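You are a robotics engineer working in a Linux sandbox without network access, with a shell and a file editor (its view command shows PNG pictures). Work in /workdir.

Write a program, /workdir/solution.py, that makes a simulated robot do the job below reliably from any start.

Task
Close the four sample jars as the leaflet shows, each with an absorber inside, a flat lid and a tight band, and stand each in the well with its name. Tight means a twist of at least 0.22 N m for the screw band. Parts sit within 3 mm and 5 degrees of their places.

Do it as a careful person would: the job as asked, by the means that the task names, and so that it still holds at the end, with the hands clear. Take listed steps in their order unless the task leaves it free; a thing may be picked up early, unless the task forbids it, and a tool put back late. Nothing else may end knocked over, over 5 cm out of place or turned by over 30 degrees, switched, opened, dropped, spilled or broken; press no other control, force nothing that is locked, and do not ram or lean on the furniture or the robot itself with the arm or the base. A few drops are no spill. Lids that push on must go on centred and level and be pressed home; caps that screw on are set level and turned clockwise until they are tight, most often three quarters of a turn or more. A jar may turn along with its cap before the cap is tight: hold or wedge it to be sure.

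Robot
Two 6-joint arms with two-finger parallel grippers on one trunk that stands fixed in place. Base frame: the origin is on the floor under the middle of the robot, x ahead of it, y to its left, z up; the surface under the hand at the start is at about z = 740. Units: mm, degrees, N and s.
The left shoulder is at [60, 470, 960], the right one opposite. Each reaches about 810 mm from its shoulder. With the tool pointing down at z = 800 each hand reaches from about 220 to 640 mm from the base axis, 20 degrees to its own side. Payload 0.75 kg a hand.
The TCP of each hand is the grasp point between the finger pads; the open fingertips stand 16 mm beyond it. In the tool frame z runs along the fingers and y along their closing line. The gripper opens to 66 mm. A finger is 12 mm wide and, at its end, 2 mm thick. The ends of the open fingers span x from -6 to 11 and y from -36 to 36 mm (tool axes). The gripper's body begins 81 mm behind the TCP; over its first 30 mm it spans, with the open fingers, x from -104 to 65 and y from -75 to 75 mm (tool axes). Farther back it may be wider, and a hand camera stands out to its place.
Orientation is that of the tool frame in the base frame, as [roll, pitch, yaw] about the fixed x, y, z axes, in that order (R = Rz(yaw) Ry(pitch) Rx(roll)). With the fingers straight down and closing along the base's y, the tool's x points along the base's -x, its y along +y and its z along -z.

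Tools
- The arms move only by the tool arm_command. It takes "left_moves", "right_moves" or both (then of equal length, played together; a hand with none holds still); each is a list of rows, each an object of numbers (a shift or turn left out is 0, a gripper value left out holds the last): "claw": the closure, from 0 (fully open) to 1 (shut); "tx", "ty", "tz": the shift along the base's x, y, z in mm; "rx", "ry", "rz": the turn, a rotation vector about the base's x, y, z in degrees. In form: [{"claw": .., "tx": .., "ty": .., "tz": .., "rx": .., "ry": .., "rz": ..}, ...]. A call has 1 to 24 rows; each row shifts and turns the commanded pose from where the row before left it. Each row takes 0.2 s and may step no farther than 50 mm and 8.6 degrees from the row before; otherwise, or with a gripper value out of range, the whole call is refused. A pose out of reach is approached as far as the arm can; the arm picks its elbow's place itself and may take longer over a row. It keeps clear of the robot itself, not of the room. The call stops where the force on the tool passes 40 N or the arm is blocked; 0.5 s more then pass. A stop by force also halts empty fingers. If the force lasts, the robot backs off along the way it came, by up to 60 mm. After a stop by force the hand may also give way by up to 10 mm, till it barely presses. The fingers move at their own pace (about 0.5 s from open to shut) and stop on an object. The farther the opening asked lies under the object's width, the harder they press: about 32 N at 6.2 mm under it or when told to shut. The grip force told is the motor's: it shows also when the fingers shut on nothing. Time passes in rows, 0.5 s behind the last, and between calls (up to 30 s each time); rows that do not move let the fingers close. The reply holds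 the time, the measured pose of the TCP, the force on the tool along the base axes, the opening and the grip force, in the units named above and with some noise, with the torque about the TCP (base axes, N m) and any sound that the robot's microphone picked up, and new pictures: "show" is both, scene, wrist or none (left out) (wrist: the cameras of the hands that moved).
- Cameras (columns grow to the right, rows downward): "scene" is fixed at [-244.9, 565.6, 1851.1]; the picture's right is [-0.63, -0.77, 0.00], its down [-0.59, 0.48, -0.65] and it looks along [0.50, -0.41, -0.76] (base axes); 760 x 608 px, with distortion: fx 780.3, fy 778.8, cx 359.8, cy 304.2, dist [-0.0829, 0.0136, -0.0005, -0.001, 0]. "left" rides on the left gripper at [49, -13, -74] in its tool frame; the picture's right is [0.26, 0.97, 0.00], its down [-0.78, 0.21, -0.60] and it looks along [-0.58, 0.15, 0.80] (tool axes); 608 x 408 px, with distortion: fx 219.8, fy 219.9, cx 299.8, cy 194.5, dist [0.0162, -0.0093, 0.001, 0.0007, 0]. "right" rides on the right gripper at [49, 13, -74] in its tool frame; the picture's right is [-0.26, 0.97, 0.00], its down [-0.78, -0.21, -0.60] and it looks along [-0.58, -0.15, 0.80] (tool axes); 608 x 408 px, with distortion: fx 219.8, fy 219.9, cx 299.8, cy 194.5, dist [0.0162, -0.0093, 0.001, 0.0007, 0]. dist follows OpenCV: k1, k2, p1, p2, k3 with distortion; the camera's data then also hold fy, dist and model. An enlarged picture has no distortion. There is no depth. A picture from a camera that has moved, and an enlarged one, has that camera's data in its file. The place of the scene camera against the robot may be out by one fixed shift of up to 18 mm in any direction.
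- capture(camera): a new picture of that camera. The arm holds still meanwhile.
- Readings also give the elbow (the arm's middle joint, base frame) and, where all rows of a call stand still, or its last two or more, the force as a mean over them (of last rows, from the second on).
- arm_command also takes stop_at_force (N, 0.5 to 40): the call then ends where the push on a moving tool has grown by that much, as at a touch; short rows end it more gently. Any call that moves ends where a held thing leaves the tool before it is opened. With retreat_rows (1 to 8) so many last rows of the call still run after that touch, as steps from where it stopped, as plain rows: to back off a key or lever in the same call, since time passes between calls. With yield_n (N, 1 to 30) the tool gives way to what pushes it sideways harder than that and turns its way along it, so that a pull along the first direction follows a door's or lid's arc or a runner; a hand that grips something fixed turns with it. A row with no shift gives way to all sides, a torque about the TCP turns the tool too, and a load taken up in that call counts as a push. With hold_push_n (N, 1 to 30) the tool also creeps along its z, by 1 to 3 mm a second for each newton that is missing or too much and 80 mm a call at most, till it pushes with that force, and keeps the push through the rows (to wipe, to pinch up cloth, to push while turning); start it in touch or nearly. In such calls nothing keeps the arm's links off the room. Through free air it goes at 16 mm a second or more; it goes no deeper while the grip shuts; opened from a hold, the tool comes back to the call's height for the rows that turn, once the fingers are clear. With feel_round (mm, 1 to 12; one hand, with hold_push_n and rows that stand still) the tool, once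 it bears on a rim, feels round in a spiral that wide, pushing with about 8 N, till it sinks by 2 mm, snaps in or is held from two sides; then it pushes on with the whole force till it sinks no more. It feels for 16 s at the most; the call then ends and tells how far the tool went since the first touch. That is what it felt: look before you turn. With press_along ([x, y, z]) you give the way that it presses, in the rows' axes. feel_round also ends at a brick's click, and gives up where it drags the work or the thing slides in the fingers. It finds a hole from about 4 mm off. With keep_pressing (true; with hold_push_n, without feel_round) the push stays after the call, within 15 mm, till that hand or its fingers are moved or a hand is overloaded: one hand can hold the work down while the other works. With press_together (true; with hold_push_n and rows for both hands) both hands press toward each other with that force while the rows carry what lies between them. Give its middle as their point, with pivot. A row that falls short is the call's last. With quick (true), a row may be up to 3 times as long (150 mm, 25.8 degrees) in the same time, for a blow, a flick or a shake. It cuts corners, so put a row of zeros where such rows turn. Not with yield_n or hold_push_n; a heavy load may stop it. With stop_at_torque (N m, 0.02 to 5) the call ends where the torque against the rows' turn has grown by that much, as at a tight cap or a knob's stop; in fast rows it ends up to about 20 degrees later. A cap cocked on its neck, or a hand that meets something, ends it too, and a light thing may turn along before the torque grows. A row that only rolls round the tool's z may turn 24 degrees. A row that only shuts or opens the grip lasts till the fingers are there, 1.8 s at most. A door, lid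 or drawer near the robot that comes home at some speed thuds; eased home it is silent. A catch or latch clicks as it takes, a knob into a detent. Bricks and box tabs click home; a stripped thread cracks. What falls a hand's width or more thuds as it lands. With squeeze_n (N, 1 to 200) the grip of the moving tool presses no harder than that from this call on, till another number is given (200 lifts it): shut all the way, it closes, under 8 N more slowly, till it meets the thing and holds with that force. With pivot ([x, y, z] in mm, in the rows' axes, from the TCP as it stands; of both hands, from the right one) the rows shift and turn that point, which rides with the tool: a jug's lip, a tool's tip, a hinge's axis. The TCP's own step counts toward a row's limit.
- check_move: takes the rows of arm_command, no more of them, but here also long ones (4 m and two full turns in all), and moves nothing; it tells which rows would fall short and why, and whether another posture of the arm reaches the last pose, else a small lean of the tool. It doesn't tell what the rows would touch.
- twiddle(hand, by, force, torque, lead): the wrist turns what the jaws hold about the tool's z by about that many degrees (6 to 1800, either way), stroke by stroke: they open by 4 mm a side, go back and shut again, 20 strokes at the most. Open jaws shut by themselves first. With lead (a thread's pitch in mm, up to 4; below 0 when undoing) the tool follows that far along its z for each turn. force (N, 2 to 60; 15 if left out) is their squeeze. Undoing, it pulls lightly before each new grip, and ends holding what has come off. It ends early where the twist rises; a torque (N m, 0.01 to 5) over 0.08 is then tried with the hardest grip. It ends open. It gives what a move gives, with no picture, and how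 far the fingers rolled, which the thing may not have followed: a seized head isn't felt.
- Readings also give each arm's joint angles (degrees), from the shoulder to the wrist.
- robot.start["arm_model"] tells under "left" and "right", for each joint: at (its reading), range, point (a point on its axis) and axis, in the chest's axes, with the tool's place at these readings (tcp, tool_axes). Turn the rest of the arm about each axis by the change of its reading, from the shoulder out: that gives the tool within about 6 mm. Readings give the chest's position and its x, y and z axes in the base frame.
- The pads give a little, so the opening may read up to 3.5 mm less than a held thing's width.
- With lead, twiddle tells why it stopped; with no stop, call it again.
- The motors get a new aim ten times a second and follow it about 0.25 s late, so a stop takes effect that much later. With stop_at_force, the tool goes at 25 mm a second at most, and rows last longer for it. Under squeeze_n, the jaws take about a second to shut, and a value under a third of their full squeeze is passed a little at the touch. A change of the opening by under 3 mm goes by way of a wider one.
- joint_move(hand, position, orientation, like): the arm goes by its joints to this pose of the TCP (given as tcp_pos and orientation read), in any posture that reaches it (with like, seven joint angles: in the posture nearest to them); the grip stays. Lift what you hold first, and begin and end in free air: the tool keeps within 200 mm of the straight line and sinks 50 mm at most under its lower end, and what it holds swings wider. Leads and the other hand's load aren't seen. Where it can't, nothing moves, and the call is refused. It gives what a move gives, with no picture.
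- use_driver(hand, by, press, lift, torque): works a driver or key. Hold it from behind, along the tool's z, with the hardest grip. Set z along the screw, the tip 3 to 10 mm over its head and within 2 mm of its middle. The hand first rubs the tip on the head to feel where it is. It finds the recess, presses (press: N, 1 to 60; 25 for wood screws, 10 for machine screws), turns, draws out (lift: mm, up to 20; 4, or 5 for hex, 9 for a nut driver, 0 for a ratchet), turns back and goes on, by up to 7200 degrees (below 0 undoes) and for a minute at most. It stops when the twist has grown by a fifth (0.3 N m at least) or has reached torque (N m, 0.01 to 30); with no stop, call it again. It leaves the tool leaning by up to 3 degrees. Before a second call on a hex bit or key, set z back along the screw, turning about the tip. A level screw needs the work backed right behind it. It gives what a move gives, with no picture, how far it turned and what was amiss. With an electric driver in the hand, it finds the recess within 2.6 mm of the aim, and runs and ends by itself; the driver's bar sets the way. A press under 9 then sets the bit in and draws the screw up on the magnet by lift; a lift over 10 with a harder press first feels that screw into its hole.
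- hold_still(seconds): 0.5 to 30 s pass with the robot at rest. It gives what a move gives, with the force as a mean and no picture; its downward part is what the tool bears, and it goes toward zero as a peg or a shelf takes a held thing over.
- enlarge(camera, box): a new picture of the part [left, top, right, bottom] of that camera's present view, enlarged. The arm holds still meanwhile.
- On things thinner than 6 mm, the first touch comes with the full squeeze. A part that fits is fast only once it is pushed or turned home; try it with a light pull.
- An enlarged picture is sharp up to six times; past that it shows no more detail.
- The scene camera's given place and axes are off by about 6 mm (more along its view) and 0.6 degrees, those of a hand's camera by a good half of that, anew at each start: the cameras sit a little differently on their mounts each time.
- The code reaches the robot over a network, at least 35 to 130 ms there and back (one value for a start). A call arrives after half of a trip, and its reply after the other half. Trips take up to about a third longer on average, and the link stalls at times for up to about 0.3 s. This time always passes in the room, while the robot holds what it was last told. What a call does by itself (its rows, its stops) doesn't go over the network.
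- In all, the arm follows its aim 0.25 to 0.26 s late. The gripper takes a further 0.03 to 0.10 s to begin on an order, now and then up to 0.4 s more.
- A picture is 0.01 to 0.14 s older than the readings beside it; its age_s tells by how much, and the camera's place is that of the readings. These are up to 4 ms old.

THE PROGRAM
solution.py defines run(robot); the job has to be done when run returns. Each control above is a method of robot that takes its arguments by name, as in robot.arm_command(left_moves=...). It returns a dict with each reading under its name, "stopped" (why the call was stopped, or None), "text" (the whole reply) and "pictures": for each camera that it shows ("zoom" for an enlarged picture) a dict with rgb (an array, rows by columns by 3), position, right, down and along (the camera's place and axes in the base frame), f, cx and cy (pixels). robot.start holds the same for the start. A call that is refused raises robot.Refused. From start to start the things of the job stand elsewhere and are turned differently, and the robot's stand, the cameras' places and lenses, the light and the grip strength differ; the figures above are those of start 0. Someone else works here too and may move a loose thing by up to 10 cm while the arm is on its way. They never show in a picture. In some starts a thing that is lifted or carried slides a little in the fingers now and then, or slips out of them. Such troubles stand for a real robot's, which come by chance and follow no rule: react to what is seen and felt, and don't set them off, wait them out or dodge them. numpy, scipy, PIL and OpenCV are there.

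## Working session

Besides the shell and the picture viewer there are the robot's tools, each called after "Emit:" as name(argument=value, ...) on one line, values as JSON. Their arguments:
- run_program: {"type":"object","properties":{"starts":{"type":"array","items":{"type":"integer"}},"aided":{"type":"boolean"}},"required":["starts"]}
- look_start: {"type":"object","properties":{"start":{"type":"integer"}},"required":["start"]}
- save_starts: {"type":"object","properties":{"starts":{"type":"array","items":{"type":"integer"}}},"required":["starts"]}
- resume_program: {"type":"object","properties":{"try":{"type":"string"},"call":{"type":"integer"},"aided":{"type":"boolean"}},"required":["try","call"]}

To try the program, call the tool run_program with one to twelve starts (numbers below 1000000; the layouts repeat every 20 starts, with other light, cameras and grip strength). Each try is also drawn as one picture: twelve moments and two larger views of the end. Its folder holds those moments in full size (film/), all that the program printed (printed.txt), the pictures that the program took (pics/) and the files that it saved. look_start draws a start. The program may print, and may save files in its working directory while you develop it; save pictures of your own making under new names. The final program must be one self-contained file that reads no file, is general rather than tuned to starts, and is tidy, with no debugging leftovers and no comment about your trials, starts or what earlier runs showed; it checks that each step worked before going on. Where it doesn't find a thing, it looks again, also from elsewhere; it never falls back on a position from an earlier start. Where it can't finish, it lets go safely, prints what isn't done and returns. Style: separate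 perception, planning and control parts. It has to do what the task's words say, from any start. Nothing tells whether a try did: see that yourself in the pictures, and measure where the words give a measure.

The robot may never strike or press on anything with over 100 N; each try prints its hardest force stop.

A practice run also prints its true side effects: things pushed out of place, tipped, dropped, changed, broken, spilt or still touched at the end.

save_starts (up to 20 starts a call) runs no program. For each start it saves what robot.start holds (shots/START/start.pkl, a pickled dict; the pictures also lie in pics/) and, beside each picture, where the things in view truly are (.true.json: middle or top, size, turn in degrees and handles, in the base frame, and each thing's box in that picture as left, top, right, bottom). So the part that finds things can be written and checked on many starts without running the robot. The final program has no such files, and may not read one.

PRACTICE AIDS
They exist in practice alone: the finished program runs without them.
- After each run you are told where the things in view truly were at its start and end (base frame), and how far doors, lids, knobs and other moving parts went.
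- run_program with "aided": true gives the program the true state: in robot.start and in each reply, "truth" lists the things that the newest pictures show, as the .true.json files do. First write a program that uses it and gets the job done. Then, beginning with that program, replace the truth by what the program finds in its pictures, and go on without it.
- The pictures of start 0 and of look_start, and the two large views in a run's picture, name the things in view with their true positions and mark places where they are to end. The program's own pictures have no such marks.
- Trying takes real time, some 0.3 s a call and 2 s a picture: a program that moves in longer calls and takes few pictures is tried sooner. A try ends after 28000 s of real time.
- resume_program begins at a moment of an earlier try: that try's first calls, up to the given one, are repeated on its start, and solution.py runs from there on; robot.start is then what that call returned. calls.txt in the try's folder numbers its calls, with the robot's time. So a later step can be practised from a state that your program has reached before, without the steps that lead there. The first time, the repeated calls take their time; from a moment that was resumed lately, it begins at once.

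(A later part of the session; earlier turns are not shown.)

```bash
cd /workdir; cat src/e_control.py src/f_scout.py
```

```text
# ========================================================================= control

# How far the aim must lead each joint to turn it down (row 0) or up (row 1) against friction and
# sag, with the wrist 500 mm out, and what each further mm adds.
LEAD = np.array([[-0.13, -2.62, -0.8, -0.15, -0.08, -0.2], [0.13, -0.2, -0.28, 0.15, 0.28, 0.27]])
LEAD_GROWTH = np.array([[0, -0.0043, -0.0004, 0, 0, 0], [0, -0.0013, -0.002, 0, 0, 0]])


class Setback(Exception):
    """Something went wrong that another try may mend."""


class Arm:
    """One arm. Poses given to it and told by it are true poses in the base frame."""

    def __init__(self, robot, hand, body):
        self.robot, self.hand, self.body, self.chain = robot, hand, body, body.chain
        self.bias, self.way = np.zeros(6), np.zeros(6, int)
        self.read(robot.start)
        self.aim, self.aim_known = self.read_pose, False
        self.held = None  # the thing between the fingers, in the tool frame
        self.opening = OPEN  # how far the fingers were last opened

    def read(self, reply):
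        self.read_pose = pose(reply[self.hand + "_tcp_pos"], from_rpy(reply[self.hand + "_orientation"]))
        self.q = self.chain.inverse(self.read_pose)
        self.width = reply[self.hand + "_width"]
        self.force = np.array(reply[self.hand + "_ft_force"])
        self.torque = np.array(reply[self.hand + "_ft_torque"])
        self.reply = reply

    def call(self, control, **arguments):
        try:
            return getattr(self.robot, control)(**arguments)
        except self.robot.Refused as refusal:
            raise Setback(f"{control} was refused: {refusal}") from None

    @property
    def pose(self):
        return self.body.tool(self.q)

    def leads(self, q):
        wrist = apply(self.chain.forward(q), self.chain.wrist_in_tool) - self.chain.shoulder
        return LEAD + LEAD_GROWTH * (norm(wrist[:2]) - 500) + self.bias

    def reset_aim(self):
        """Set the robot's commanded pose outright, which rows alone only shift. In free air only."""
        self.aim = self.chain.forward(self.q + self.leads(self.q).mean(0))
        self.read(self.call("joint_move", hand=self.hand, position=self.aim[:3, 3].tolist(),
                            orientation=to_rpy(self.aim[:3, :3]).tolist(), like=np.insert(self.q, 2, 0).tolist()))
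        self.aim_known = True

    def send(self, aims, width=None, rest=0, **options):
        """Play a list of aims (poses as read), then rest rows."""
        rows, last = [], self.aim
        for aim in aims:
            shift, turn = aim[:3, 3] - last[:3, 3], rotvec(aim[:3, :3] @ last[:3, :3].T)
            parts = int(max(norm(shift) / 48, norm(turn) / 8.4)) + 1
            step = np.r_[shift, turn] / parts
            rows += [dict(zip(("tx", "ty", "tz", "rx", "ry", "rz"), step.tolist())) for _ in range(parts)]
            last = aim
        rows += [{"tz": 0.0} for _ in range(rest)]
        if width is not None:
            rows[0]["claw"] = float(np.clip(1 - width / OPEN, 0, 1))
        for first in range(0, len(rows), 24):
            self.read(self.call("arm_command", **{self.hand + "_moves": rows[first:first + 24]}, **options))
            if self.reply["stopped"]:
                self.aim, self.aim_known = self.read_pose, False
                raise Setback(f"the {self.hand} arm stopped: {self.reply['stopped']}")
        self.aim = last

    def follow(self, path, learn=True):
        """Take the joints along path, the aim leading each by its friction."""
        path = np.vstack([self.q, path])
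        aims, stands = [], self.q.copy()
        for k in range(1, len(path)):
            ahead = path[min(k + 1, len(path) - 1)] - stands
            moves = np.abs(ahead) > 0.04
            self.way = np.where(moves, np.sign(ahead), self.way).astype(int)
            stands = np.where(moves, path[k], stands)
            down, up = self.leads(path[k])
            aims.append(self.chain.forward(path[k] + (up + down) / 2 + self.way * (up - down) / 2))
        self.send(aims, rest=1)
        if learn:
            self.bias += 0.25 * np.clip(path[-1] - self.q, -0.5, 0.5)

    @staticmethod
    def eased(rows):
        """Fractions of the way for each row, slow at both ends."""
        speeds = np.minimum(1.0, np.minimum(np.arange(1, rows + 3), np.arange(rows + 2, 0, -1)) / 3.0)
        return np.cumsum(speeds) / speeds.sum()

    def move(self, target, step=35.0):
        """Go to target through free air by the joints, about step mm a row."""
        if not self.aim_known:
            self.reset_aim()
        goal = self.body.joints(target)
        rows = max(norm(target[:3, 3] - self.pose[:3, 3]) / step, np.abs(goal - self.q).max() / 7.0)
        self.follow([self.q + f * (goal - self.q) for f in self.eased(int(rows) + 1)])

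    def slide(self, target, step=8.0, learn=True):
        """Go to target in a straight line, about step mm a row. learn: nothing is touched on the way."""
        now = self.pose
        shift, turn = target[:3, 3] - now[:3, 3], rotvec(target[:3, :3] @ now[:3, :3].T)
        fractions = self.eased(int(max(norm(shift) / step, norm(turn) / 5.0)) + 1)
        self.follow([self.body.joints(pose(now[:3, 3] + f * shift, rot(f * turn) @ now[:3, :3])) for f in fractions], learn)

    def rise(self, height):
        """Draw the hand straight up from whatever it is at."""
        if self.aim_known:
            self.slide(drawn_in(self.body, shifted(self.pose, height * UP), 598.0), learn=False)
        else:
            self.send([shifted(self.aim, height * UP * k / 8) for k in range(1, 9)], rest=1)
            self.reset_aim()

    def travel(self, goal, relief):
        """Go to goal over everything on the table."""
        solid = np.vstack([hand_points(self.width)] + ([self.held.hull()] if self.held else []))
        route = plan_route(self.body, relief, self.pose, goal, solid)
        if not self.aim_known:
            self.reset_aim()
        if norm((route[0] - self.pose)[:3, 3]) > 4:
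            self.slide(route[0], step=20.0)
        for T in route[1:]:
            self.move(T)
        if route[-1] is not goal:
            self.slide(goal, step=15.0)

    def creep(self, change):
        """Add change to the joints' aims in rows so short that the arm does not shake."""
        down, up = self.leads(self.q)
        way = np.where(change != 0, np.sign(change), self.way).astype(int)
        start = self.chain.inverse(self.aim)
        change = change + 0.4 * (way - self.way) * (up - down)
        rows = int(norm(self.chain.forward(start + change)[:3, 3] - self.aim[:3, 3]) / 0.5) + 1
        self.way = way
        self.send([self.chain.forward(start + change * k / rows) for k in range(1, rows + 1)])

    def slopes(self, point):
        """How far a point of the tool moves for a degree of each joint."""
        return np.transpose([apply(self.body.tool(self.q + turn), point) for turn in np.eye(6) * 0.01]
                            - apply(self.pose, point)) / 0.01

    def settle(self):
        """Take the lead off the shoulder, so that friction holds it while other joints move."""
        if self.way[1]:
            self.send([self.chain.forward(self.chain.inverse(self.aim) - [0, 0.8 * self.way[1], 0, 0, 0, 0])])
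            self.way[1] = 0

    def trim(self, point, goal, within=0.5, tries=6, tall=np.inf):
        """Bring a point of the tool to within mm of goal across and tall mm in height, without the shoulder."""
        allowed = abs(goal[2] - apply(self.pose, point)[2]) + 4.0  # so as not to press on and on
        for _ in range(tries):
            error = goal - apply(self.pose, point)
            joints = [0, 2, 4] if abs(error[2]) > tall and allowed > 0 else [0, 4]
            if norm(error[:2]) < within and len(joints) == 2:
                break
            slopes, change = self.slopes(point)[:len(joints), joints], np.zeros(6)
            turns = np.linalg.solve(slopes.T @ slopes + 0.3 * np.eye(len(joints)), slopes.T @ error[:len(joints)])
            change[joints] = 0.85 * turns * (np.abs(turns) * np.linalg.norm(slopes, axis=0) > 0.5 * within)
            allowed -= 0.85 * abs(error[2]) * (len(joints) == 3)
            self.creep(change)

    def approach(self, T, point=(0, 0, 0), within=0.8, tall=0.8, back=4 * UP):
        """Come to T from a little way back, with a point of the tool as exactly placed as asked."""
        self.slide(shifted(T, back), step=4.0, learn=False)
        self.settle()
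        self.trim(np.asarray(point, float), apply(T, point), within, 9, tall)

    def sink(self, point, goal, within=0.45):
        """Let a point of the tool down to goal in short steps, keeping it over goal. False if it is held up."""
        lag = 0.0
        while lag < 5:
            height = apply(self.pose, point)[2] - goal[2]
            if height < 0.5:
                return True
            self.trim(point, goal, within, tries=3)
            step = min(height + 0.3, 2.0)
            change = self.body.joints(shifted(self.pose, -step * UP)) - self.q
            self.creep(change * (np.abs(change) > 0.02))
            lag = max(0.0, lag + step - height + apply(self.pose, point)[2] - goal[2])
        return False

    def feel_round(self, width):
        """Press down and feel in a spiral for the way in."""
        self.read(self.call("arm_command", **{self.hand + "_moves": [{"tz": 0.0}] * 4}, hold_push_n=6,
                            feel_round=width, press_along=(-UP).tolist()))
        self.aim, self.aim_known = self.read_pose, False

    def press(self, depth):
        """Set the aim so much deeper (or less deep) in what the hand bears on."""
        self.send([shifted(self.aim, -depth * UP * k / 4) for k in range(1, 5)], rest=1)

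    def roll(self, angle, step=8.0):
        """Turn the last joint alone, clockwise as seen from above; gives the torque against it."""
        rows = math.ceil(abs(angle) / step)
        self.send([self.aim @ pose(R=rot_z(angle * k / rows)) for k in range(1, rows + 1)])
        return self.torque[2]

    def grip(self, width, **options):
        self.opening = width or self.opening
        self.send([], width=width, rest=1, **options)
        return self.width

    def look(self, target=None, half=None):
        """A picture from the hand's camera; with a target, one enlarged to half mm round it."""
        lens, camera = self.body.lens, self.body.camera(self.q)
        if half is None:
            reply = self.call("capture", camera=self.hand)
        else:
            local = apply(inv(camera), target)
            size = np.minimum(half * lens.focal[0] / max(local[2], 30.0) * lens.size / lens.size[1], lens.size / 2 - 1)
            middle = np.clip(lens.project(local), size, lens.size - 1 - size)
            reply = self.call("enlarge", camera=self.hand, box=np.r_[middle - size, middle + size].astype(int).tolist())
        picture = next(iter(reply["pictures"].values()))
        view = View(picture, self.body.camera(self.q) @ inv(self.read_pose @ self.body.stated_mount) @ stated_camera(picture))
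        for hull in finger_hulls(self.width):
            view.hide(apply(self.pose, hull), 1.0)
        if self.held and target is None:
            view.hide(apply(self.pose, self.held.hull()), 1.5)
        return view


# ============================================================================= job

HAND_FOR = {"jar": "left", "sachet": "left", "lid": "right", "band": "right"}
SURVEY = {"left": [(310, 90), (600, 110), (600, 410), (440, 410), (290, 410)],
          "right": [(290, -290), (440, -110), (600, -290), (440, -340)]}


def need(option, trouble):
    """The choice of a (cost, choice) pair, if there is a usable one."""
    if not np.isfinite(option[0]):
        raise Setback(trouble)
    return option[1]


class Scout:
    """Knows where things are, and takes the hands' cameras to look."""

    def __init__(self, robot):
        self.arms = {hand: Arm(robot, hand, Body(robot.start, hand)) for hand in HANDS}
        self.bodies = {hand: arm.body for hand, arm in self.arms.items()}
        self.table, self.holder, self.home = Table(), None, None
        self.loose, self.stacks = [], {name: {} for name in WELLS}
        self.active = None

    def relief(self, leave_out=(), holder=True):
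        """The heights of all, bar the things that stand at these points."""
        things = self.loose + [thing for stack in self.stacks.values() for thing in stack.values()]
        things = [thing for thing in things if all(thing.apart(point) > 10 for point in leave_out)]
        return Relief(self.table, self.holder if holder else None, things)

    def use(self, hand):
        """That arm, with the other one out of its way."""
        if self.active not in (None, hand):
            self.rest(self.active)
        self.active = hand
        return self.arms[hand]

    def rest(self, hand):
        arm = self.arms[hand]
        arm.travel(pose(arm.chain.shoulder * [0, 1, 0] + [330, 0, 1000], tool_axes(0)), self.relief())

    def look(self, arm, target, half=None, distance=180.0, lean=0.0, turn=0.0):
        relief, heading = self.relief(), bearing(arm.body, target) + turn
        arm.travel(need(plan_view(arm.body, relief, target, distance, lean, heading), "no place to look from"), relief)
        return arm.look(target, half)

    def calibrate(self):
        calibration = Calibration(self.bodies)
        for hand, arm in self.arms.items():
            self.rest(hand)
            for turn in range(0, 100, 25):
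                view = arm.look(apply(arm.pose, [0, 0, TIP_Z]), 45.0)
                view.free[:] = 1
                tips = find_fingertips(view, arm.pose, arm.width)
                if tips is not None:
                    calibration.add_fingertips(hand, view, tips)
                    break
                arm.move(arm.pose @ pose((0, 0, 10), rot_z(25)))
        calibration.solve()
        near, yaws = self.search_holder(4.0).position, range(0, 360, 6)
        for hand in HANDS:
            arm, tilt = self.use(hand), 4.0
            for T in calibration_views(arm.body, np.r_[near[:2], HOLDER_Z], 6):
                arm.travel(T, self.relief())
                view = arm.look()
                fit = find_holder(view, near, 20 * tilt, yaws, tilt) or find_holder(view, near, 130.0, tilt=4.0)
                if fit:
                    calibration.add_holder(hand, arm.q, view, fit, norm((fit.position - near)[:2]) > 10 * tilt)
                    calibration.solve()
                    self.holder, tilt = calibration.holder(), 2.0
                    near, yaws = self.holder[:3, 3], calibration.places[-1][2] + np.array([-8, 0, 8])
            if sum(sighting[0] == hand for sighting in calibration.sightings) < 4:
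                raise Setback(f"the {hand} camera saw too little of the holder")
        self.home = self.holder

    def search_holder(self, tilt):
        arm = self.use("left")
        for x, y in ((480, 70), (400, 70), (540, 0), (540, 170)):
            target = np.array([x, y, HOLDER_Z])
            fit = find_holder(self.look(arm, target, distance=340.0), target, 140.0, tilt=tilt)
            if fit:
                return fit
        raise Setback("the holder is not to be seen")

    def refit_holder(self, view, radius):
        """Bring the holder's place up to date from a picture that should show it within radius."""
        for stack in self.stacks.values():
            for thing in stack.values():
                view.hide(thing.hull(), 1.5)
        fits = [fit_outline(view, HOLDER_OUTLINE, self.holder, reach, [8, 8, 2, 0.4, 0.4, 4]) for reach in (3.0, 7.0, radius)]
        fit = max(fits, key=lambda fit: fit.count)
        if fit.support < 0.7:
            fit = find_holder(view, self.holder[:3, 3], radius, azimuth(self.holder[:3, 0]) + np.arange(-24, 25, 6))
        if fit and fit.count > 60:
            self.set_holder(pose(fit.position, rot_z(azimuth(fit.pose[:3, 0]))))
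            return fit

    def set_holder(self, holder):
        for stack in self.stacks.values():
            stack.update({kind: thing.at(holder @ inv(self.holder) @ thing.pose) for kind, thing in stack.items()})
        self.holder = holder

    def look_at_holder(self, arm):
        for turn, radius in ((0, 20.0), (40, 60.0), (-40, 120.0)):
            view = self.look(arm, self.holder[:3, 3], distance=200 + radius, turn=turn)
            if self.refit_holder(view, radius):
                return view
        raise Setback("the holder is not where it was")

    def look_in(self, arm, name, lean, turn=0.0):
        return self.look(arm, well(self.holder, name) + 34 * UP, 55.0, 170.0, lean, turn)

    def examine(self, arm, name, kinds):
        """What tops a well, as this hand sees it: a thing of the first of these kinds that is there, or None."""
        stack = self.stacks[name]
        for turn in (0, 45, -45):
            view = self.look_in(arm, name, 15 if "band" in kinds else 0, turn)
            self.refit_holder(arm.look(), 10.0)
            for rank, kind in enumerate(kinds):
                thing = find_seated(view, kind, well(self.holder, name), name)
                if thing:
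                    self.stacks[name] = {under: stack[under] for under in stack if under not in kinds[:rank]} | {kind: thing}
                    return thing
            if turn == 0:
                self.look_at_holder(arm)

    def seat(self, name, kind):
        """Where a thing of this kind belongs, going by what it comes to lie on."""
        under = self.stacks[name].get({"sachet": "jar", "lid": "jar", "band": "lid"}.get(kind))
        mouth = well(self.holder, name)
        return np.r_[(under.position if under else mouth)[:2], mouth[2] + SEATED.get(kind, 0.0)]

    def sits_well(self, name, thing, kind):
        """Whether what tops a well is of this kind and lies level at its height."""
        return bool(thing and thing.kind == kind and thing.tilt < 2.8 and thing.position[2] < self.seat(name, kind)[2] + 3)

    def note(self, thing, sure):
        """Enter a loose thing in the list, in place of an earlier or worse sighting of it."""
        same = [old for old in self.loose if old.kind == thing.kind and old.name == thing.name
                and (thing.name or old.apart(thing.position) < 25)]
        if sure or all(old.quality < thing.quality or old.apart(thing.position) > 35 for old in same):
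            self.loose = [old for old in self.loose if old not in same] + [thing]

    def may_be(self, thing):
        """Whether a loose thing can be what and where it seems to be."""
        jars = [jar for jar in self.loose if jar.kind == "jar" and thing.kind != "jar"]
        others = jars + [old for old in self.loose if thing.kind == "sachet" and old.kind != "sachet"]
        others += [old for old in self.loose if (thing.kind, old.kind) == ("lid", "band") and old.quality > thing.quality - 0.1]
        others += [jar for stack in self.stacks.values() for jar in stack.values()]
        cell = self.table.cells(thing.position)
        return (self.table.heights[cell] < BOARD_Z + 15 and all(old.apart(thing.position) > 40 for old in others)
                and not self.table.hull(holder_corners(self.holder))[cell]
                and not (thing.kind == "jar" and self.stacks[thing.name])
                and (thing.kind != "sachet" or self.table.boards[cell]))

    def take_in(self, view, radius=300.0):
        """Note all loose things that a wide picture shows."""
        x, y = view.camera[:2, 3] + (40, 0)
        found = spot_jars(view, np.array([x, y, 781.0]), radius)
        found += find_bands(view, np.array([x, y, 762.0]), radius)
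        found += find_lids(view, np.array([x, y, 768.3]), radius, STANDING["lid"][:1])
        found += [mark.at(shifted(mark.pose, 8 * UP)) for mark in spot_sachets(view, np.array([x, y, 760.0]), radius)]
        for thing in found:
            if self.may_be(thing):
                self.note(thing, False)

    def survey(self, hands=HANDS, shift=(0, 0)):
        views = []
        for hand in hands:
            arm = self.use(hand)
            for point in SURVEY[hand]:
                target, side = np.r_[np.add(point, shift), 750.0], np.sign(arm.chain.shoulder[1])
                views.append(self.look(arm, target, distance=340.0, turn=-15 * side - bearing(arm.body, target)))
        if not self.table.boards.any():
            for view in views:
                self.table.add(view)
            self.table.read(self.holder)
        for view in views:
            self.take_in(view)

    def known(self, kind, name=None):
        return [thing for thing in self.loose if thing.kind == kind and thing.name == name]

    def inspect(self, arm, thing):
        """A close look at a loose thing. If it is not there, the neighbourhood is looked over instead."""
        lean = {"jar": 0, "lid": 0, "band": 15, "sachet": 20}[thing.kind]
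        facing = wrap(azimuth(-thing.pose[:3, 0]) - bearing(arm.body, thing.position)) if thing.kind == "sachet" else 0
        for turn in (0, 30):
            view = self.look(arm, thing.position, 60.0, lean=lean, turn=facing + turn)
            seen = find_near(view, thing.kind, thing.position, 30.0, thing.name)
            if seen:
                break
        self.loose = [old for old in self.loose if old is not thing]
        if seen:
            self.note(seen, True)
        else:
            self.take_in(self.look(arm, thing.position, distance=320.0))
            self.loose = [old for old in self.loose if old.kind != thing.kind or old.apart(thing.position) > 20]
        return seen
```

```bash
cd /workdir; cat src/b_perception.py; cat exp/dev.py
```

```text
# ====================================================================== perception

TABLE_Z, BOARD_Z, HOLDER_Z, PLATFORM_Z = 740.0, 755.0, 766.0, 830.0
HOLDER_SIZE = (180.0, 190.0, 26.0)
WELL_RADIUS = 28.85
WELLS = {"tomato": (-46.0, 52.0), "spinach": (46.0, 52.0), "pumpkin": (-46.0, -36.0), "beet": (46.0, -36.0)}
LABEL_SIZE, LABEL_BELOW = (56.0, 16.0), 41.5
# The step in log red, green and blue from the holder's wood to each label.
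LABEL_STEP = {"tomato": (0.15, -0.65, -0.35), "spinach": (-0.8, -0.1, -0.25),
              "pumpkin": (0.25, 0.15, -0.4), "beet": (-0.55, -0.8, 0.1)}
TIP_Z, PAD_X = 16.0, 3.5  # the fingertips' ends and the pads' middle, in the tool frame
LIGHTER, DARKER, ANY = unit([1, 1, 1]), -unit([1, 1, 1]), np.zeros(3)


class View:
    """A picture and its camera. Points to project are given in the base frame."""

    def __init__(self, picture, camera=None):
        self.rgb = np.asarray(picture["rgb"])
        self.size = np.array(self.rgb.shape[1::-1])
        self.focal = np.array([picture["f"], picture.get("fy", picture["f"])])
        self.centre = np.array([picture["cx"], picture["cy"]])
        self.dist = np.array(picture.get("dist", np.zeros(5)), float)
        self.camera = stated_camera(picture) if camera is None else camera
        self.log = np.log(cv2.GaussianBlur(self.rgb.astype(np.float32), (0, 0), 0.7) + 10)
        self.free = np.ones(self.rgb.shape[:2], np.uint8)

    def local(self, points):
        return apply(inv(self.camera), points)

    def project(self, points):
        p = self.local(points)
        depth = np.maximum(p[..., 2], 1e-3)
        x, y = p[..., 0] / depth, p[..., 1] / depth
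        if self.dist.any():
            k1, k2, p1, p2, k3 = self.dist
            r2 = np.minimum(x * x + y * y, 3.2)
            gain = 1 + r2 * (k1 + r2 * (k2 + r2 * k3))
            x, y = (x * gain + 2 * p1 * x * y + p2 * (r2 + 2 * x * x),
                    y * gain + 2 * p2 * x * y + p1 * (r2 + 2 * y * y))
        return np.clip(np.stack([x, y], -1) * self.focal + self.centre, -1e4, 1e4)

    def scale(self, point):
        """Pixels per mm at a point."""
        return self.focal[0] / max(self.local(point)[2], 10.0)

    def sample(self, image, pixels):
        pixels = pixels.astype(np.float32)
        return cv2.remap(image, pixels[..., 0], pixels[..., 1], cv2.INTER_LINEAR, borderMode=cv2.BORDER_REPLICATE)

    def shows(self, pixels):
        """Which pixels lie in the picture and clear of the fingers."""
        inside = ((pixels > 2) & (pixels < self.size - 3)).all(-1)
        at = np.clip(np.rint(pixels).astype(int), 0, self.size - 1)
        return inside & (self.free[at[..., 1], at[..., 0]] > 0)

    def hide(self, points, margin=0.0):
        """Mark the convex hull of these points, and margin mm around it, as hidden."""
        hull = cv2.convexHull(np.rint(self.project(points)).astype(np.int32))
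        cv2.fillConvexPoly(self.free, hull, 0)
        if margin:
            cv2.polylines(self.free, [hull], True, 0, int(2 * margin * self.scale(np.mean(points, 0))) + 1)

    def ground(self, centre, half, cell):
        """The level plane through centre as a map: its points, their log colours, and which are seen."""
        steps = np.arange(-int(half / cell), int(half / cell) + 1) * cell
        points = np.stack(np.broadcast_arrays(centre[0] + steps[None], centre[1] + steps[:, None], centre[2]), -1)
        pixels = self.project(points)
        blur = np.clip(0.4 * cell * self.focal[0] / norm(centre - self.camera[:3, 3]), 0.3, 4.0)
        colours = self.sample(cv2.GaussianBlur(self.log, (0, 0), blur), pixels)
        return points, colours, self.shows(pixels) & (self.local(points)[..., 2] > 10)


def stated_camera(picture):
    return pose(picture["position"], orthonormal(np.transpose([picture[k] for k in ("right", "down", "along")])))


def chroma(colours):
    """Red against green and green against blue, from log colours."""
    return np.stack([colours[..., 0] - colours[..., 1], colours[..., 1] - colours[..., 2]], -1)


# An outline is an array with a row for each of its points: the point, the direction of the
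# edge there, the direction out of the shape, and the colour step expected on the way out.

def line_outline(a, b, out, step, gap=3.0):
    a, b = np.asarray(a, float), np.asarray(b, float)
    return np.array([np.r_[a + f * (b - a), unit(b - a), out, step]
                     for f in np.linspace(0, 1, max(2, int(norm(b - a) / gap)))])


def circle_outline(centre, radius, step, count=60):
    angles = np.arange(count) * 2 * np.pi / count
    out = np.c_[np.cos(angles), np.sin(angles), 0 * angles]
    return np.c_[np.asarray(centre) + radius * out, np.cross(UP, out), out, np.tile(step, (count, 1))]


def box_outline(centre, size, step, gap=3.0, corner=1.5):
    sides = []
    for out in np.array([[1.0, 0, 0], [-1, 0, 0], [0, 1, 0], [0, -1, 0]]):
        along = np.cross(UP, out)
        middle = np.asarray(centre) + out * (np.abs(out[:2]) @ size[:2]) / 2
        half = along * (np.abs(along[:2]) @ size[:2] / 2 - corner)
        sides.append(line_outline(middle - half, middle + half, out, step, gap))
    return np.vstack(sides)


def holder_outline():
    parts = [box_outline((0, 0, 0), HOLDER_SIZE, ANY, gap=5.0, corner=10.0)]
    for name, (x, y) in WELLS.items():
        parts.append(circle_outline((x, y, 0), WELL_RADIUS, LIGHTER))
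        parts.append(box_outline((x, y - LABEL_BELOW, 0), LABEL_SIZE, -unit(LABEL_STEP[name])))
    return np.vstack(parts)


def finger_outline(width):
    """The edges of both fingertips that the hand's camera sees against the room, in the tool frame."""
    parts = []
    for side in (-1, 1):
        def at(x, y, z):
            return np.array([x, side * (width / 2 + y), z])
        parts += [line_outline(at(0.0, 0, TIP_Z), at(7.7, 0, TIP_Z), UP, LIGHTER, 0.5),
                  line_outline(at(-2.4, 0.4, 14.5), at(-9.2, 2.2, -5), (-1, 0, 0), LIGHTER, 1.0),
                  line_outline(at(8.7, 2.7, 14.5), at(12.7, 10.8, -5), (1, side, 0), LIGHTER, 1.0)]
    return np.vstack(parts)


def finger_hulls(width):
    """Corner points round each finger, in the tool frame."""
    blade = [[-2, 0, 16.5], [9.5, 0, 16.5], [8.5, 2.1, 16.5], [-20, 0, -40], [22, 0, -40], [21, 26, -40], [-20, 26, -40]]
    root = [[x, y, z] for x in (-20, 23) for y in (0, 45) for z in (-38, -60)]
    return [(np.add(corners, [0, width / 2, 0])) * [1, side, 1] for side in (-1, 1) for corners in (blade, root)]


HOLDER_OUTLINE = holder_outline()


class Fit:
    """An outline laid on a picture: its pose, and how well the picture bears it out."""

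    def __init__(self, T, information, seen, good):
        self.pose, self.information, self.seen, self.good = T, information, seen, good
        self.position, self.axis = T[:3, 3], T[:3, 2]
        self.count = int(good.sum())
        self.support = good.sum() / max(seen.sum(), 1)


def find_edges(view, outline, T, reach):
    """Look across the outline, reach pixels each way, for the edge that each point belongs to."""
    points = apply(T, outline[:, :3])
    pixels = view.project(points)
    along = view.project(points + 0.1 * outline[:, 3:6] @ T[:3, :3].T) - pixels
    along /= np.linalg.norm(along, axis=1, keepdims=True) + 1e-9
    across = along[:, ::-1] * [1, -1]
    outward = view.project(points + 0.1 * outline[:, 6:9] @ T[:3, :3].T) - pixels
    across *= np.where((outward * across).sum(1, keepdims=True) < 0, -1, 1)
    pitch = max(0.7, reach / 14)
    offsets = np.arange(-int(reach / pitch) - 3, int(reach / pitch) + 4) * pitch
    line = pixels[:, None] + offsets[None, :, None] * across[:, None]
    profile = sum(view.sample(view.log, line + side * along[:, None]) for side in (-1.5, 0, 1.5)) / 3
    change, expected = profile[:, 2:] - profile[:, :-2], outline[:, None, 9:]
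    score = np.where(expected.any(2), (change * expected).sum(2), np.linalg.norm(change, axis=2))
    before, here, after, offsets = score[:, :-2], score[:, 1:-1], score[:, 2:], offsets[2:-2]
    peaks = np.where((here >= before) & (here >= after) & view.shows(line[:, 2:-2]), here, 0)
    best = np.arange(len(points)), np.argmax(np.minimum(peaks, 0.3 + 0.2 * peaks)
                                             * np.exp(-0.7 * (offsets / reach) ** 2), 1)
    bend = np.minimum(before[best] - 2 * here[best] + after[best], -1e-6)
    offset = offsets[best[1]] + pitch * np.clip(0.5 * (before[best] - after[best]) / bend, -0.5, 0.5)
    seen = view.shows(pixels) & (view.local(points)[:, 2] > 10)
    return pixels + offset[:, None] * across, across, np.clip((peaks[best] - 0.03) / 0.1, 0, 1) * seen, seen


def fit_outline(view, outline, guess, reach, spread, prior=None):
    """Move an outline from guess onto the picture's edges, searching reach mm at first.

    spread: how far the pose may be expected from prior (the guess if left out), as shifts
    along and turns about the base's axes.
    """
    T, prior = guess.copy(), guess if prior is None else prior
    stiffness = np.diag(0.5 / np.asarray(spread, float) ** 2)
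    fine = max(1.2, 0.4 * view.scale(T[:3, 3]))  # pixels within which an edge bears the outline out
    first, last = max(reach * view.scale(T[:3, 3]), 1.7 * fine), 1.7 * fine
    for reach in np.geomspace(first, last, int(np.log(first / last) / 0.4) + 2):
        hits, across, strength, seen = find_edges(view, outline, T, reach)
        for round_ in range(5):
            points = apply(T, outline[:, :3])
            error = ((hits - view.project(points)) * across).sum(1)
            local = view.local(points)
            depth = np.maximum(local[:, 2:], 10.0)
            slope = across * view.focal / depth
            slope = np.c_[slope, -(slope * local[:, :2]).sum(1, keepdims=True) / depth] @ view.camera[:3, :3].T
            J = np.c_[slope, np.radians(np.cross(points - T[:3, 3], slope))]
            weight = strength / (1 + (error / max(0.5 * reach * 0.72 ** round_, 0.6 * fine)) ** 2) ** 2
            weight = weight * 0.25 / max(1.0, reach / 4) ** 2
            information = J.T @ (J * weight[:, None])
            back = np.r_[prior[:3, 3] - T[:3, 3], rotvec(prior[:3, :3] @ T[:3, :3].T)]
            change = np.linalg.solve(information + stiffness, J.T @ (weight * error) + stiffness @ back)
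            T = pose(T[:3, 3] + change[:3], rot(change[3:]) @ T[:3, :3])
    return Fit(T, information, seen, (np.abs(error) < fine) & (strength > 0.3))


def label_template(yaw, cell):
    """What the four labels add to the colour of the wood round them, for a holder turned by yaw."""
    steps = np.arange(-int(110 / cell), int(110 / cell) + 1) * cell
    x, y = np.moveaxis(np.stack(np.meshgrid(steps, steps), -1) @ rot_z(yaw)[:2, :2], -1, 0)
    template = np.zeros(x.shape + (2,), np.float32)
    for name, (wx, wy) in WELLS.items():
        dx, dy = np.abs(x - wx) - LABEL_SIZE[0] / 2, np.abs(y - wy + LABEL_BELOW) - LABEL_SIZE[1] / 2
        label = (dx < 0) & (dy < 0)
        around = (dx < 8) & (dy < 10) & ~label
        colour = unit(chroma(np.array(LABEL_STEP[name])))
        template[label] += colour / label.sum()
        template[around] -= colour / around.sum()
    return template


def find_holder(view, near, radius, yaws=range(0, 360, 6), tilt=0.5):
    """The holder's top (a Fit) within radius of near, or None. tilt: the camera's likely error."""
    cell = 2.5
    points, colours, seen = view.ground(np.r_[near[:2], HOLDER_Z], radius + 112, cell)
    seen &= colours.max(2) > np.log(50)
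    if seen.sum() < 500:
        return None
    tint = chroma(colours)
    tint = np.where(seen[..., None], np.clip(tint - np.median(tint[seen], 0), -0.7, 0.7), 0).astype(np.float32)
    guesses = []
    for yaw in yaws:
        template = label_template(yaw, cell)
        _, score, _, (j, i) = cv2.minMaxLoc(cv2.matchTemplate(tint, template, cv2.TM_CCORR))
        guesses.append((score, pose(points[i + len(template) // 2, j + len(template) // 2], rot_z(yaw))))
    spread = [30, 30, 4 * tilt, tilt, tilt, 10]
    best = None
    for _, guess in sorted(guesses, key=lambda g: -g[0])[:5]:
        for reach in (5.0, 10.0):
            fit = fit_outline(view, HOLDER_OUTLINE, guess, reach, spread)
            fit = fit_outline(view, HOLDER_OUTLINE, fit.pose, 4.0, spread, guess)
            if best is None or fit.count > best.count:
                best = fit
        if best.support > 0.7 and best.count > 250:
            break
    return best if best.support > 0.5 and best.count > 150 else None


def find_fingertips(view, tool, width):
    """The point midway between the fingertips in the base frame, or None."""
    fit = fit_outline(view, finger_outline(width), tool, 12.0, [6, 6, 6, 0.01, 0.01, 0.01])
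    return apply(fit.pose, [0, 0, TIP_Z]) if fit.count > 0.6 * len(fit.good) else None


# ---------------------------------------------------------------- development hooks (not in the final file)
import pickle, time, traceback, inspect, io
np.set_printoptions(precision=2, suppress=True, linewidth=220)
_OUT = open('o.txt', 'w', buffering=1); _PICS = []; _T0 = time.time(); _LAST = {'n': 0}
_print = print
def log(*a): _print(*a, file=_OUT)
def print(*a):
    log('!!', *a)
    if isinstance(a[0], str) and ':' in a[0] or 'All' in str(a[0]): _print(*a)
def _where(): return '/'.join(f.function for f in inspect.stack(0)[2:9][::-1] if f.function not in ('attempt', 'w', 'work', 'run', '_run', 'look', '<module>', 'main', '_a', '_l', '<lambda>'))
def _truth(r):
    t = r.get('truth'); return [] if t is None else (t if isinstance(t, list) else t['things'])
def _near(kind, p):
    c = [k for k in _LAST.get('truth', []) if k['name'].endswith(kind)]
    k = min(c, key=lambda k: norm(np.array(k['centre'][:2]) - p[:2]), default=None)
    return k and (k['centre'], k['yaw'], k['tilt'])
_look = Arm.look
def _l(self, target=None, half=None):
    v = _look(self, target, half); _LAST['truth'] = _truth(_LAST['reply']); pic = dict(next(iter(_LAST['reply']['pictures'].values())))
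    pic['rgb'] = cv2.imencode('.jpg', np.asarray(pic['rgb']), [1, 96, cv2.IMWRITE_JPEG_SAMPLING_FACTOR, cv2.IMWRITE_JPEG_SAMPLING_FACTOR_444])[1]
    _PICS.append(dict(tag=_where(), hand=self.hand, pic=pic, camera=v.camera, tool=self.pose, width=self.width, q=self.q, truth=_LAST['truth'], target=target, held=self.held and (self.held.kind, self.held.pose, self.held.name)))
    log(f'pic {len(_PICS) - 1} t={self.reply["t"]:.0f} call={_LAST.get("n")}', _PICS[-1]['tag']); return v
Arm.look = _l
_read = Arm.read
def _r(self, reply):
    _read(self, reply)
    extra = [l for l in reply['text'].split('\n') if not l.startswith(('left_', 'right_', 'chest', 't:')) and l.strip() and 'picture' not in l and 'truth' not in l and 'camera' not in l and 'joints allow' not in l and 'so far' not in l] if _LAST['n'] > 0 else []
    if extra: log('   text', _LAST['n'], ' | '.join(extra)[:300])
    if np.abs(self.force).max() > 34: log('   force', _LAST['n'], self.force, _where())
Arm.read = _r
def _show(t): return t and (t.kind, t.name, t.position.round(1), 'tilt', round(t.tilt, 1), 'q', round(float(t.quality), 2))
def _wrap(owner, name, after):
    f = getattr(owner, name) if owner else globals()[name]
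    def w(*a, **k):
        r = f(*a, **k); after(r, *a, **k); return r
    w.__name__ = name
    setattr(owner, name, w) if owner else globals().__setitem__(name, w)
def _h(arm): return arm.held and arm.held.at(arm.pose @ arm.held.pose)
_wrap(None, 'find_near', lambda r, v, kind, p, *a, **k: log('  near', _show(r), 'TRUE', _near(kind, p)))
_wrap(None, 'find_seated', lambda r, v, kind, p, *a, **k: r and log('  seated', _show(r), 'TRUE', _near(kind, p)))
_wrap(None, 'refit', lambda r, v, t, *a, **k: log('  refit', _show(r), 'moved', r and (r.position - t.position).round(1), 'TRUE', _near(t.kind, t.position)))
_wrap(Job, 'check_hold', lambda r, s, arm, *a: log('  held', _show(_h(arm)), 'in tool', arm.held.position, 'w', arm.width))
_wrap(Scout, 'refit_holder', lambda r, s, *a: log('  holder', r and (r.position.round(1), round(azimuth(r.pose[:3, 0]), 1), r.count, round(r.support, 2)), 'TRUE', _near('holder', s.holder[:3, 3])))
_wrap(Scout, 'calibrate', lambda r, s: log('cal', [b.errors for b in s.bodies.values()], s.holder[:3, 3]))
_wrap(Scout, 'survey', lambda r, s, *a: log('survey', *['\n    ' + str(_show(t)) for t in sorted(s.loose, key=lambda t: t.kind)]))
_wrap(Arm, 'grip', lambda r, a, w, **k: log('  grip', w, '->', r, 'at', a.pose[:3, 3], 'lean', round(angle_between(a.pose[:3, 2], -UP)), 'F', a.force, 'q', a.q.round()))
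_wrap(Arm, 'trim', lambda r, a, p, g, *x, **k: log('    trim', apply(a.pose, p) - g, 'F', a.force))
_wrap(Arm, 'sink', lambda r, a, p, g, *x: log('  sink', r, apply(a.pose, p) - g))
_wrap(Arm, 'feel_round', lambda r, a, *x: log('  FEEL', a.pose[:3, 3]))
def _tr(a, kind):
    _LAST['truth'] = _truth(_LAST['reply']); r = _near(kind, a.pose[:3, 3]); return r and (r[0][2], r[1])
_wrap(Arm, 'roll', lambda r, a, *x: log('    roll', a.pose[:3, 3].round(1), 'F', a.force.round(), 'M', a.torque[2], 'w', a.width, _tr(a, 'band'), _tr(a, 'jar')))
_let_go = Job.let_go
def _lg(self, arm):
    h = _h(arm); _LAST['truth'] = _truth(_LAST['reply']); under = {'lid': 'jar', 'band': 'lid'}.get(h.kind)
    a, b = _near(h.kind, h.position), under and _near(under, h.position)
    log('  RELEASE', arm.hand, h.kind, h.position.round(2).tolist(), 'tilt', round(h.tilt, 1), 'TRUE', a, b, a and b and (np.array(a[0]) - b[0]).tolist())
    if _PICS: _PICS[-1]['release'] = dict(tool=arm.pose, held=h.pose, kind=h.kind, truth=_LAST['truth'], holder=self.scout.holder)
    _let_go(self, arm)
Job.let_go = _lg
_attempt = Job.attempt
class _Proxy:
    def __init__(s, r): s._r = r; s.start = r.start; s.Refused = r.Refused
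    def __getattr__(s, name):
        def call(**k):
            _LAST['n'] += 1; _LAST['reply'] = getattr(s._r, name)(**k); return _LAST['reply']
        return call
_run = run
def run(robot):
    try: _run(_Proxy(robot))
    except Exception: log(traceback.format_exc()); _print('CRASH', traceback.format_exc()[-400:])
    finally: pickle.dump(_PICS, open('pics.pkl', 'wb')); log('end real', round(time.time() - _T0), 'cpu', round(time.process_time()), 'calls', _LAST.get('n'), 'pics', len(_PICS))
def _a(self, step, *a, **k):
    log('=====', step.__name__, [x for x in a if isinstance(x, str)], 'call', _LAST.get('n'), 'real', round(time.time() - _T0), 'cpu', round(time.process_time()))
    return _attempt(self, step, *a, **k)
Job.attempt = _a
```

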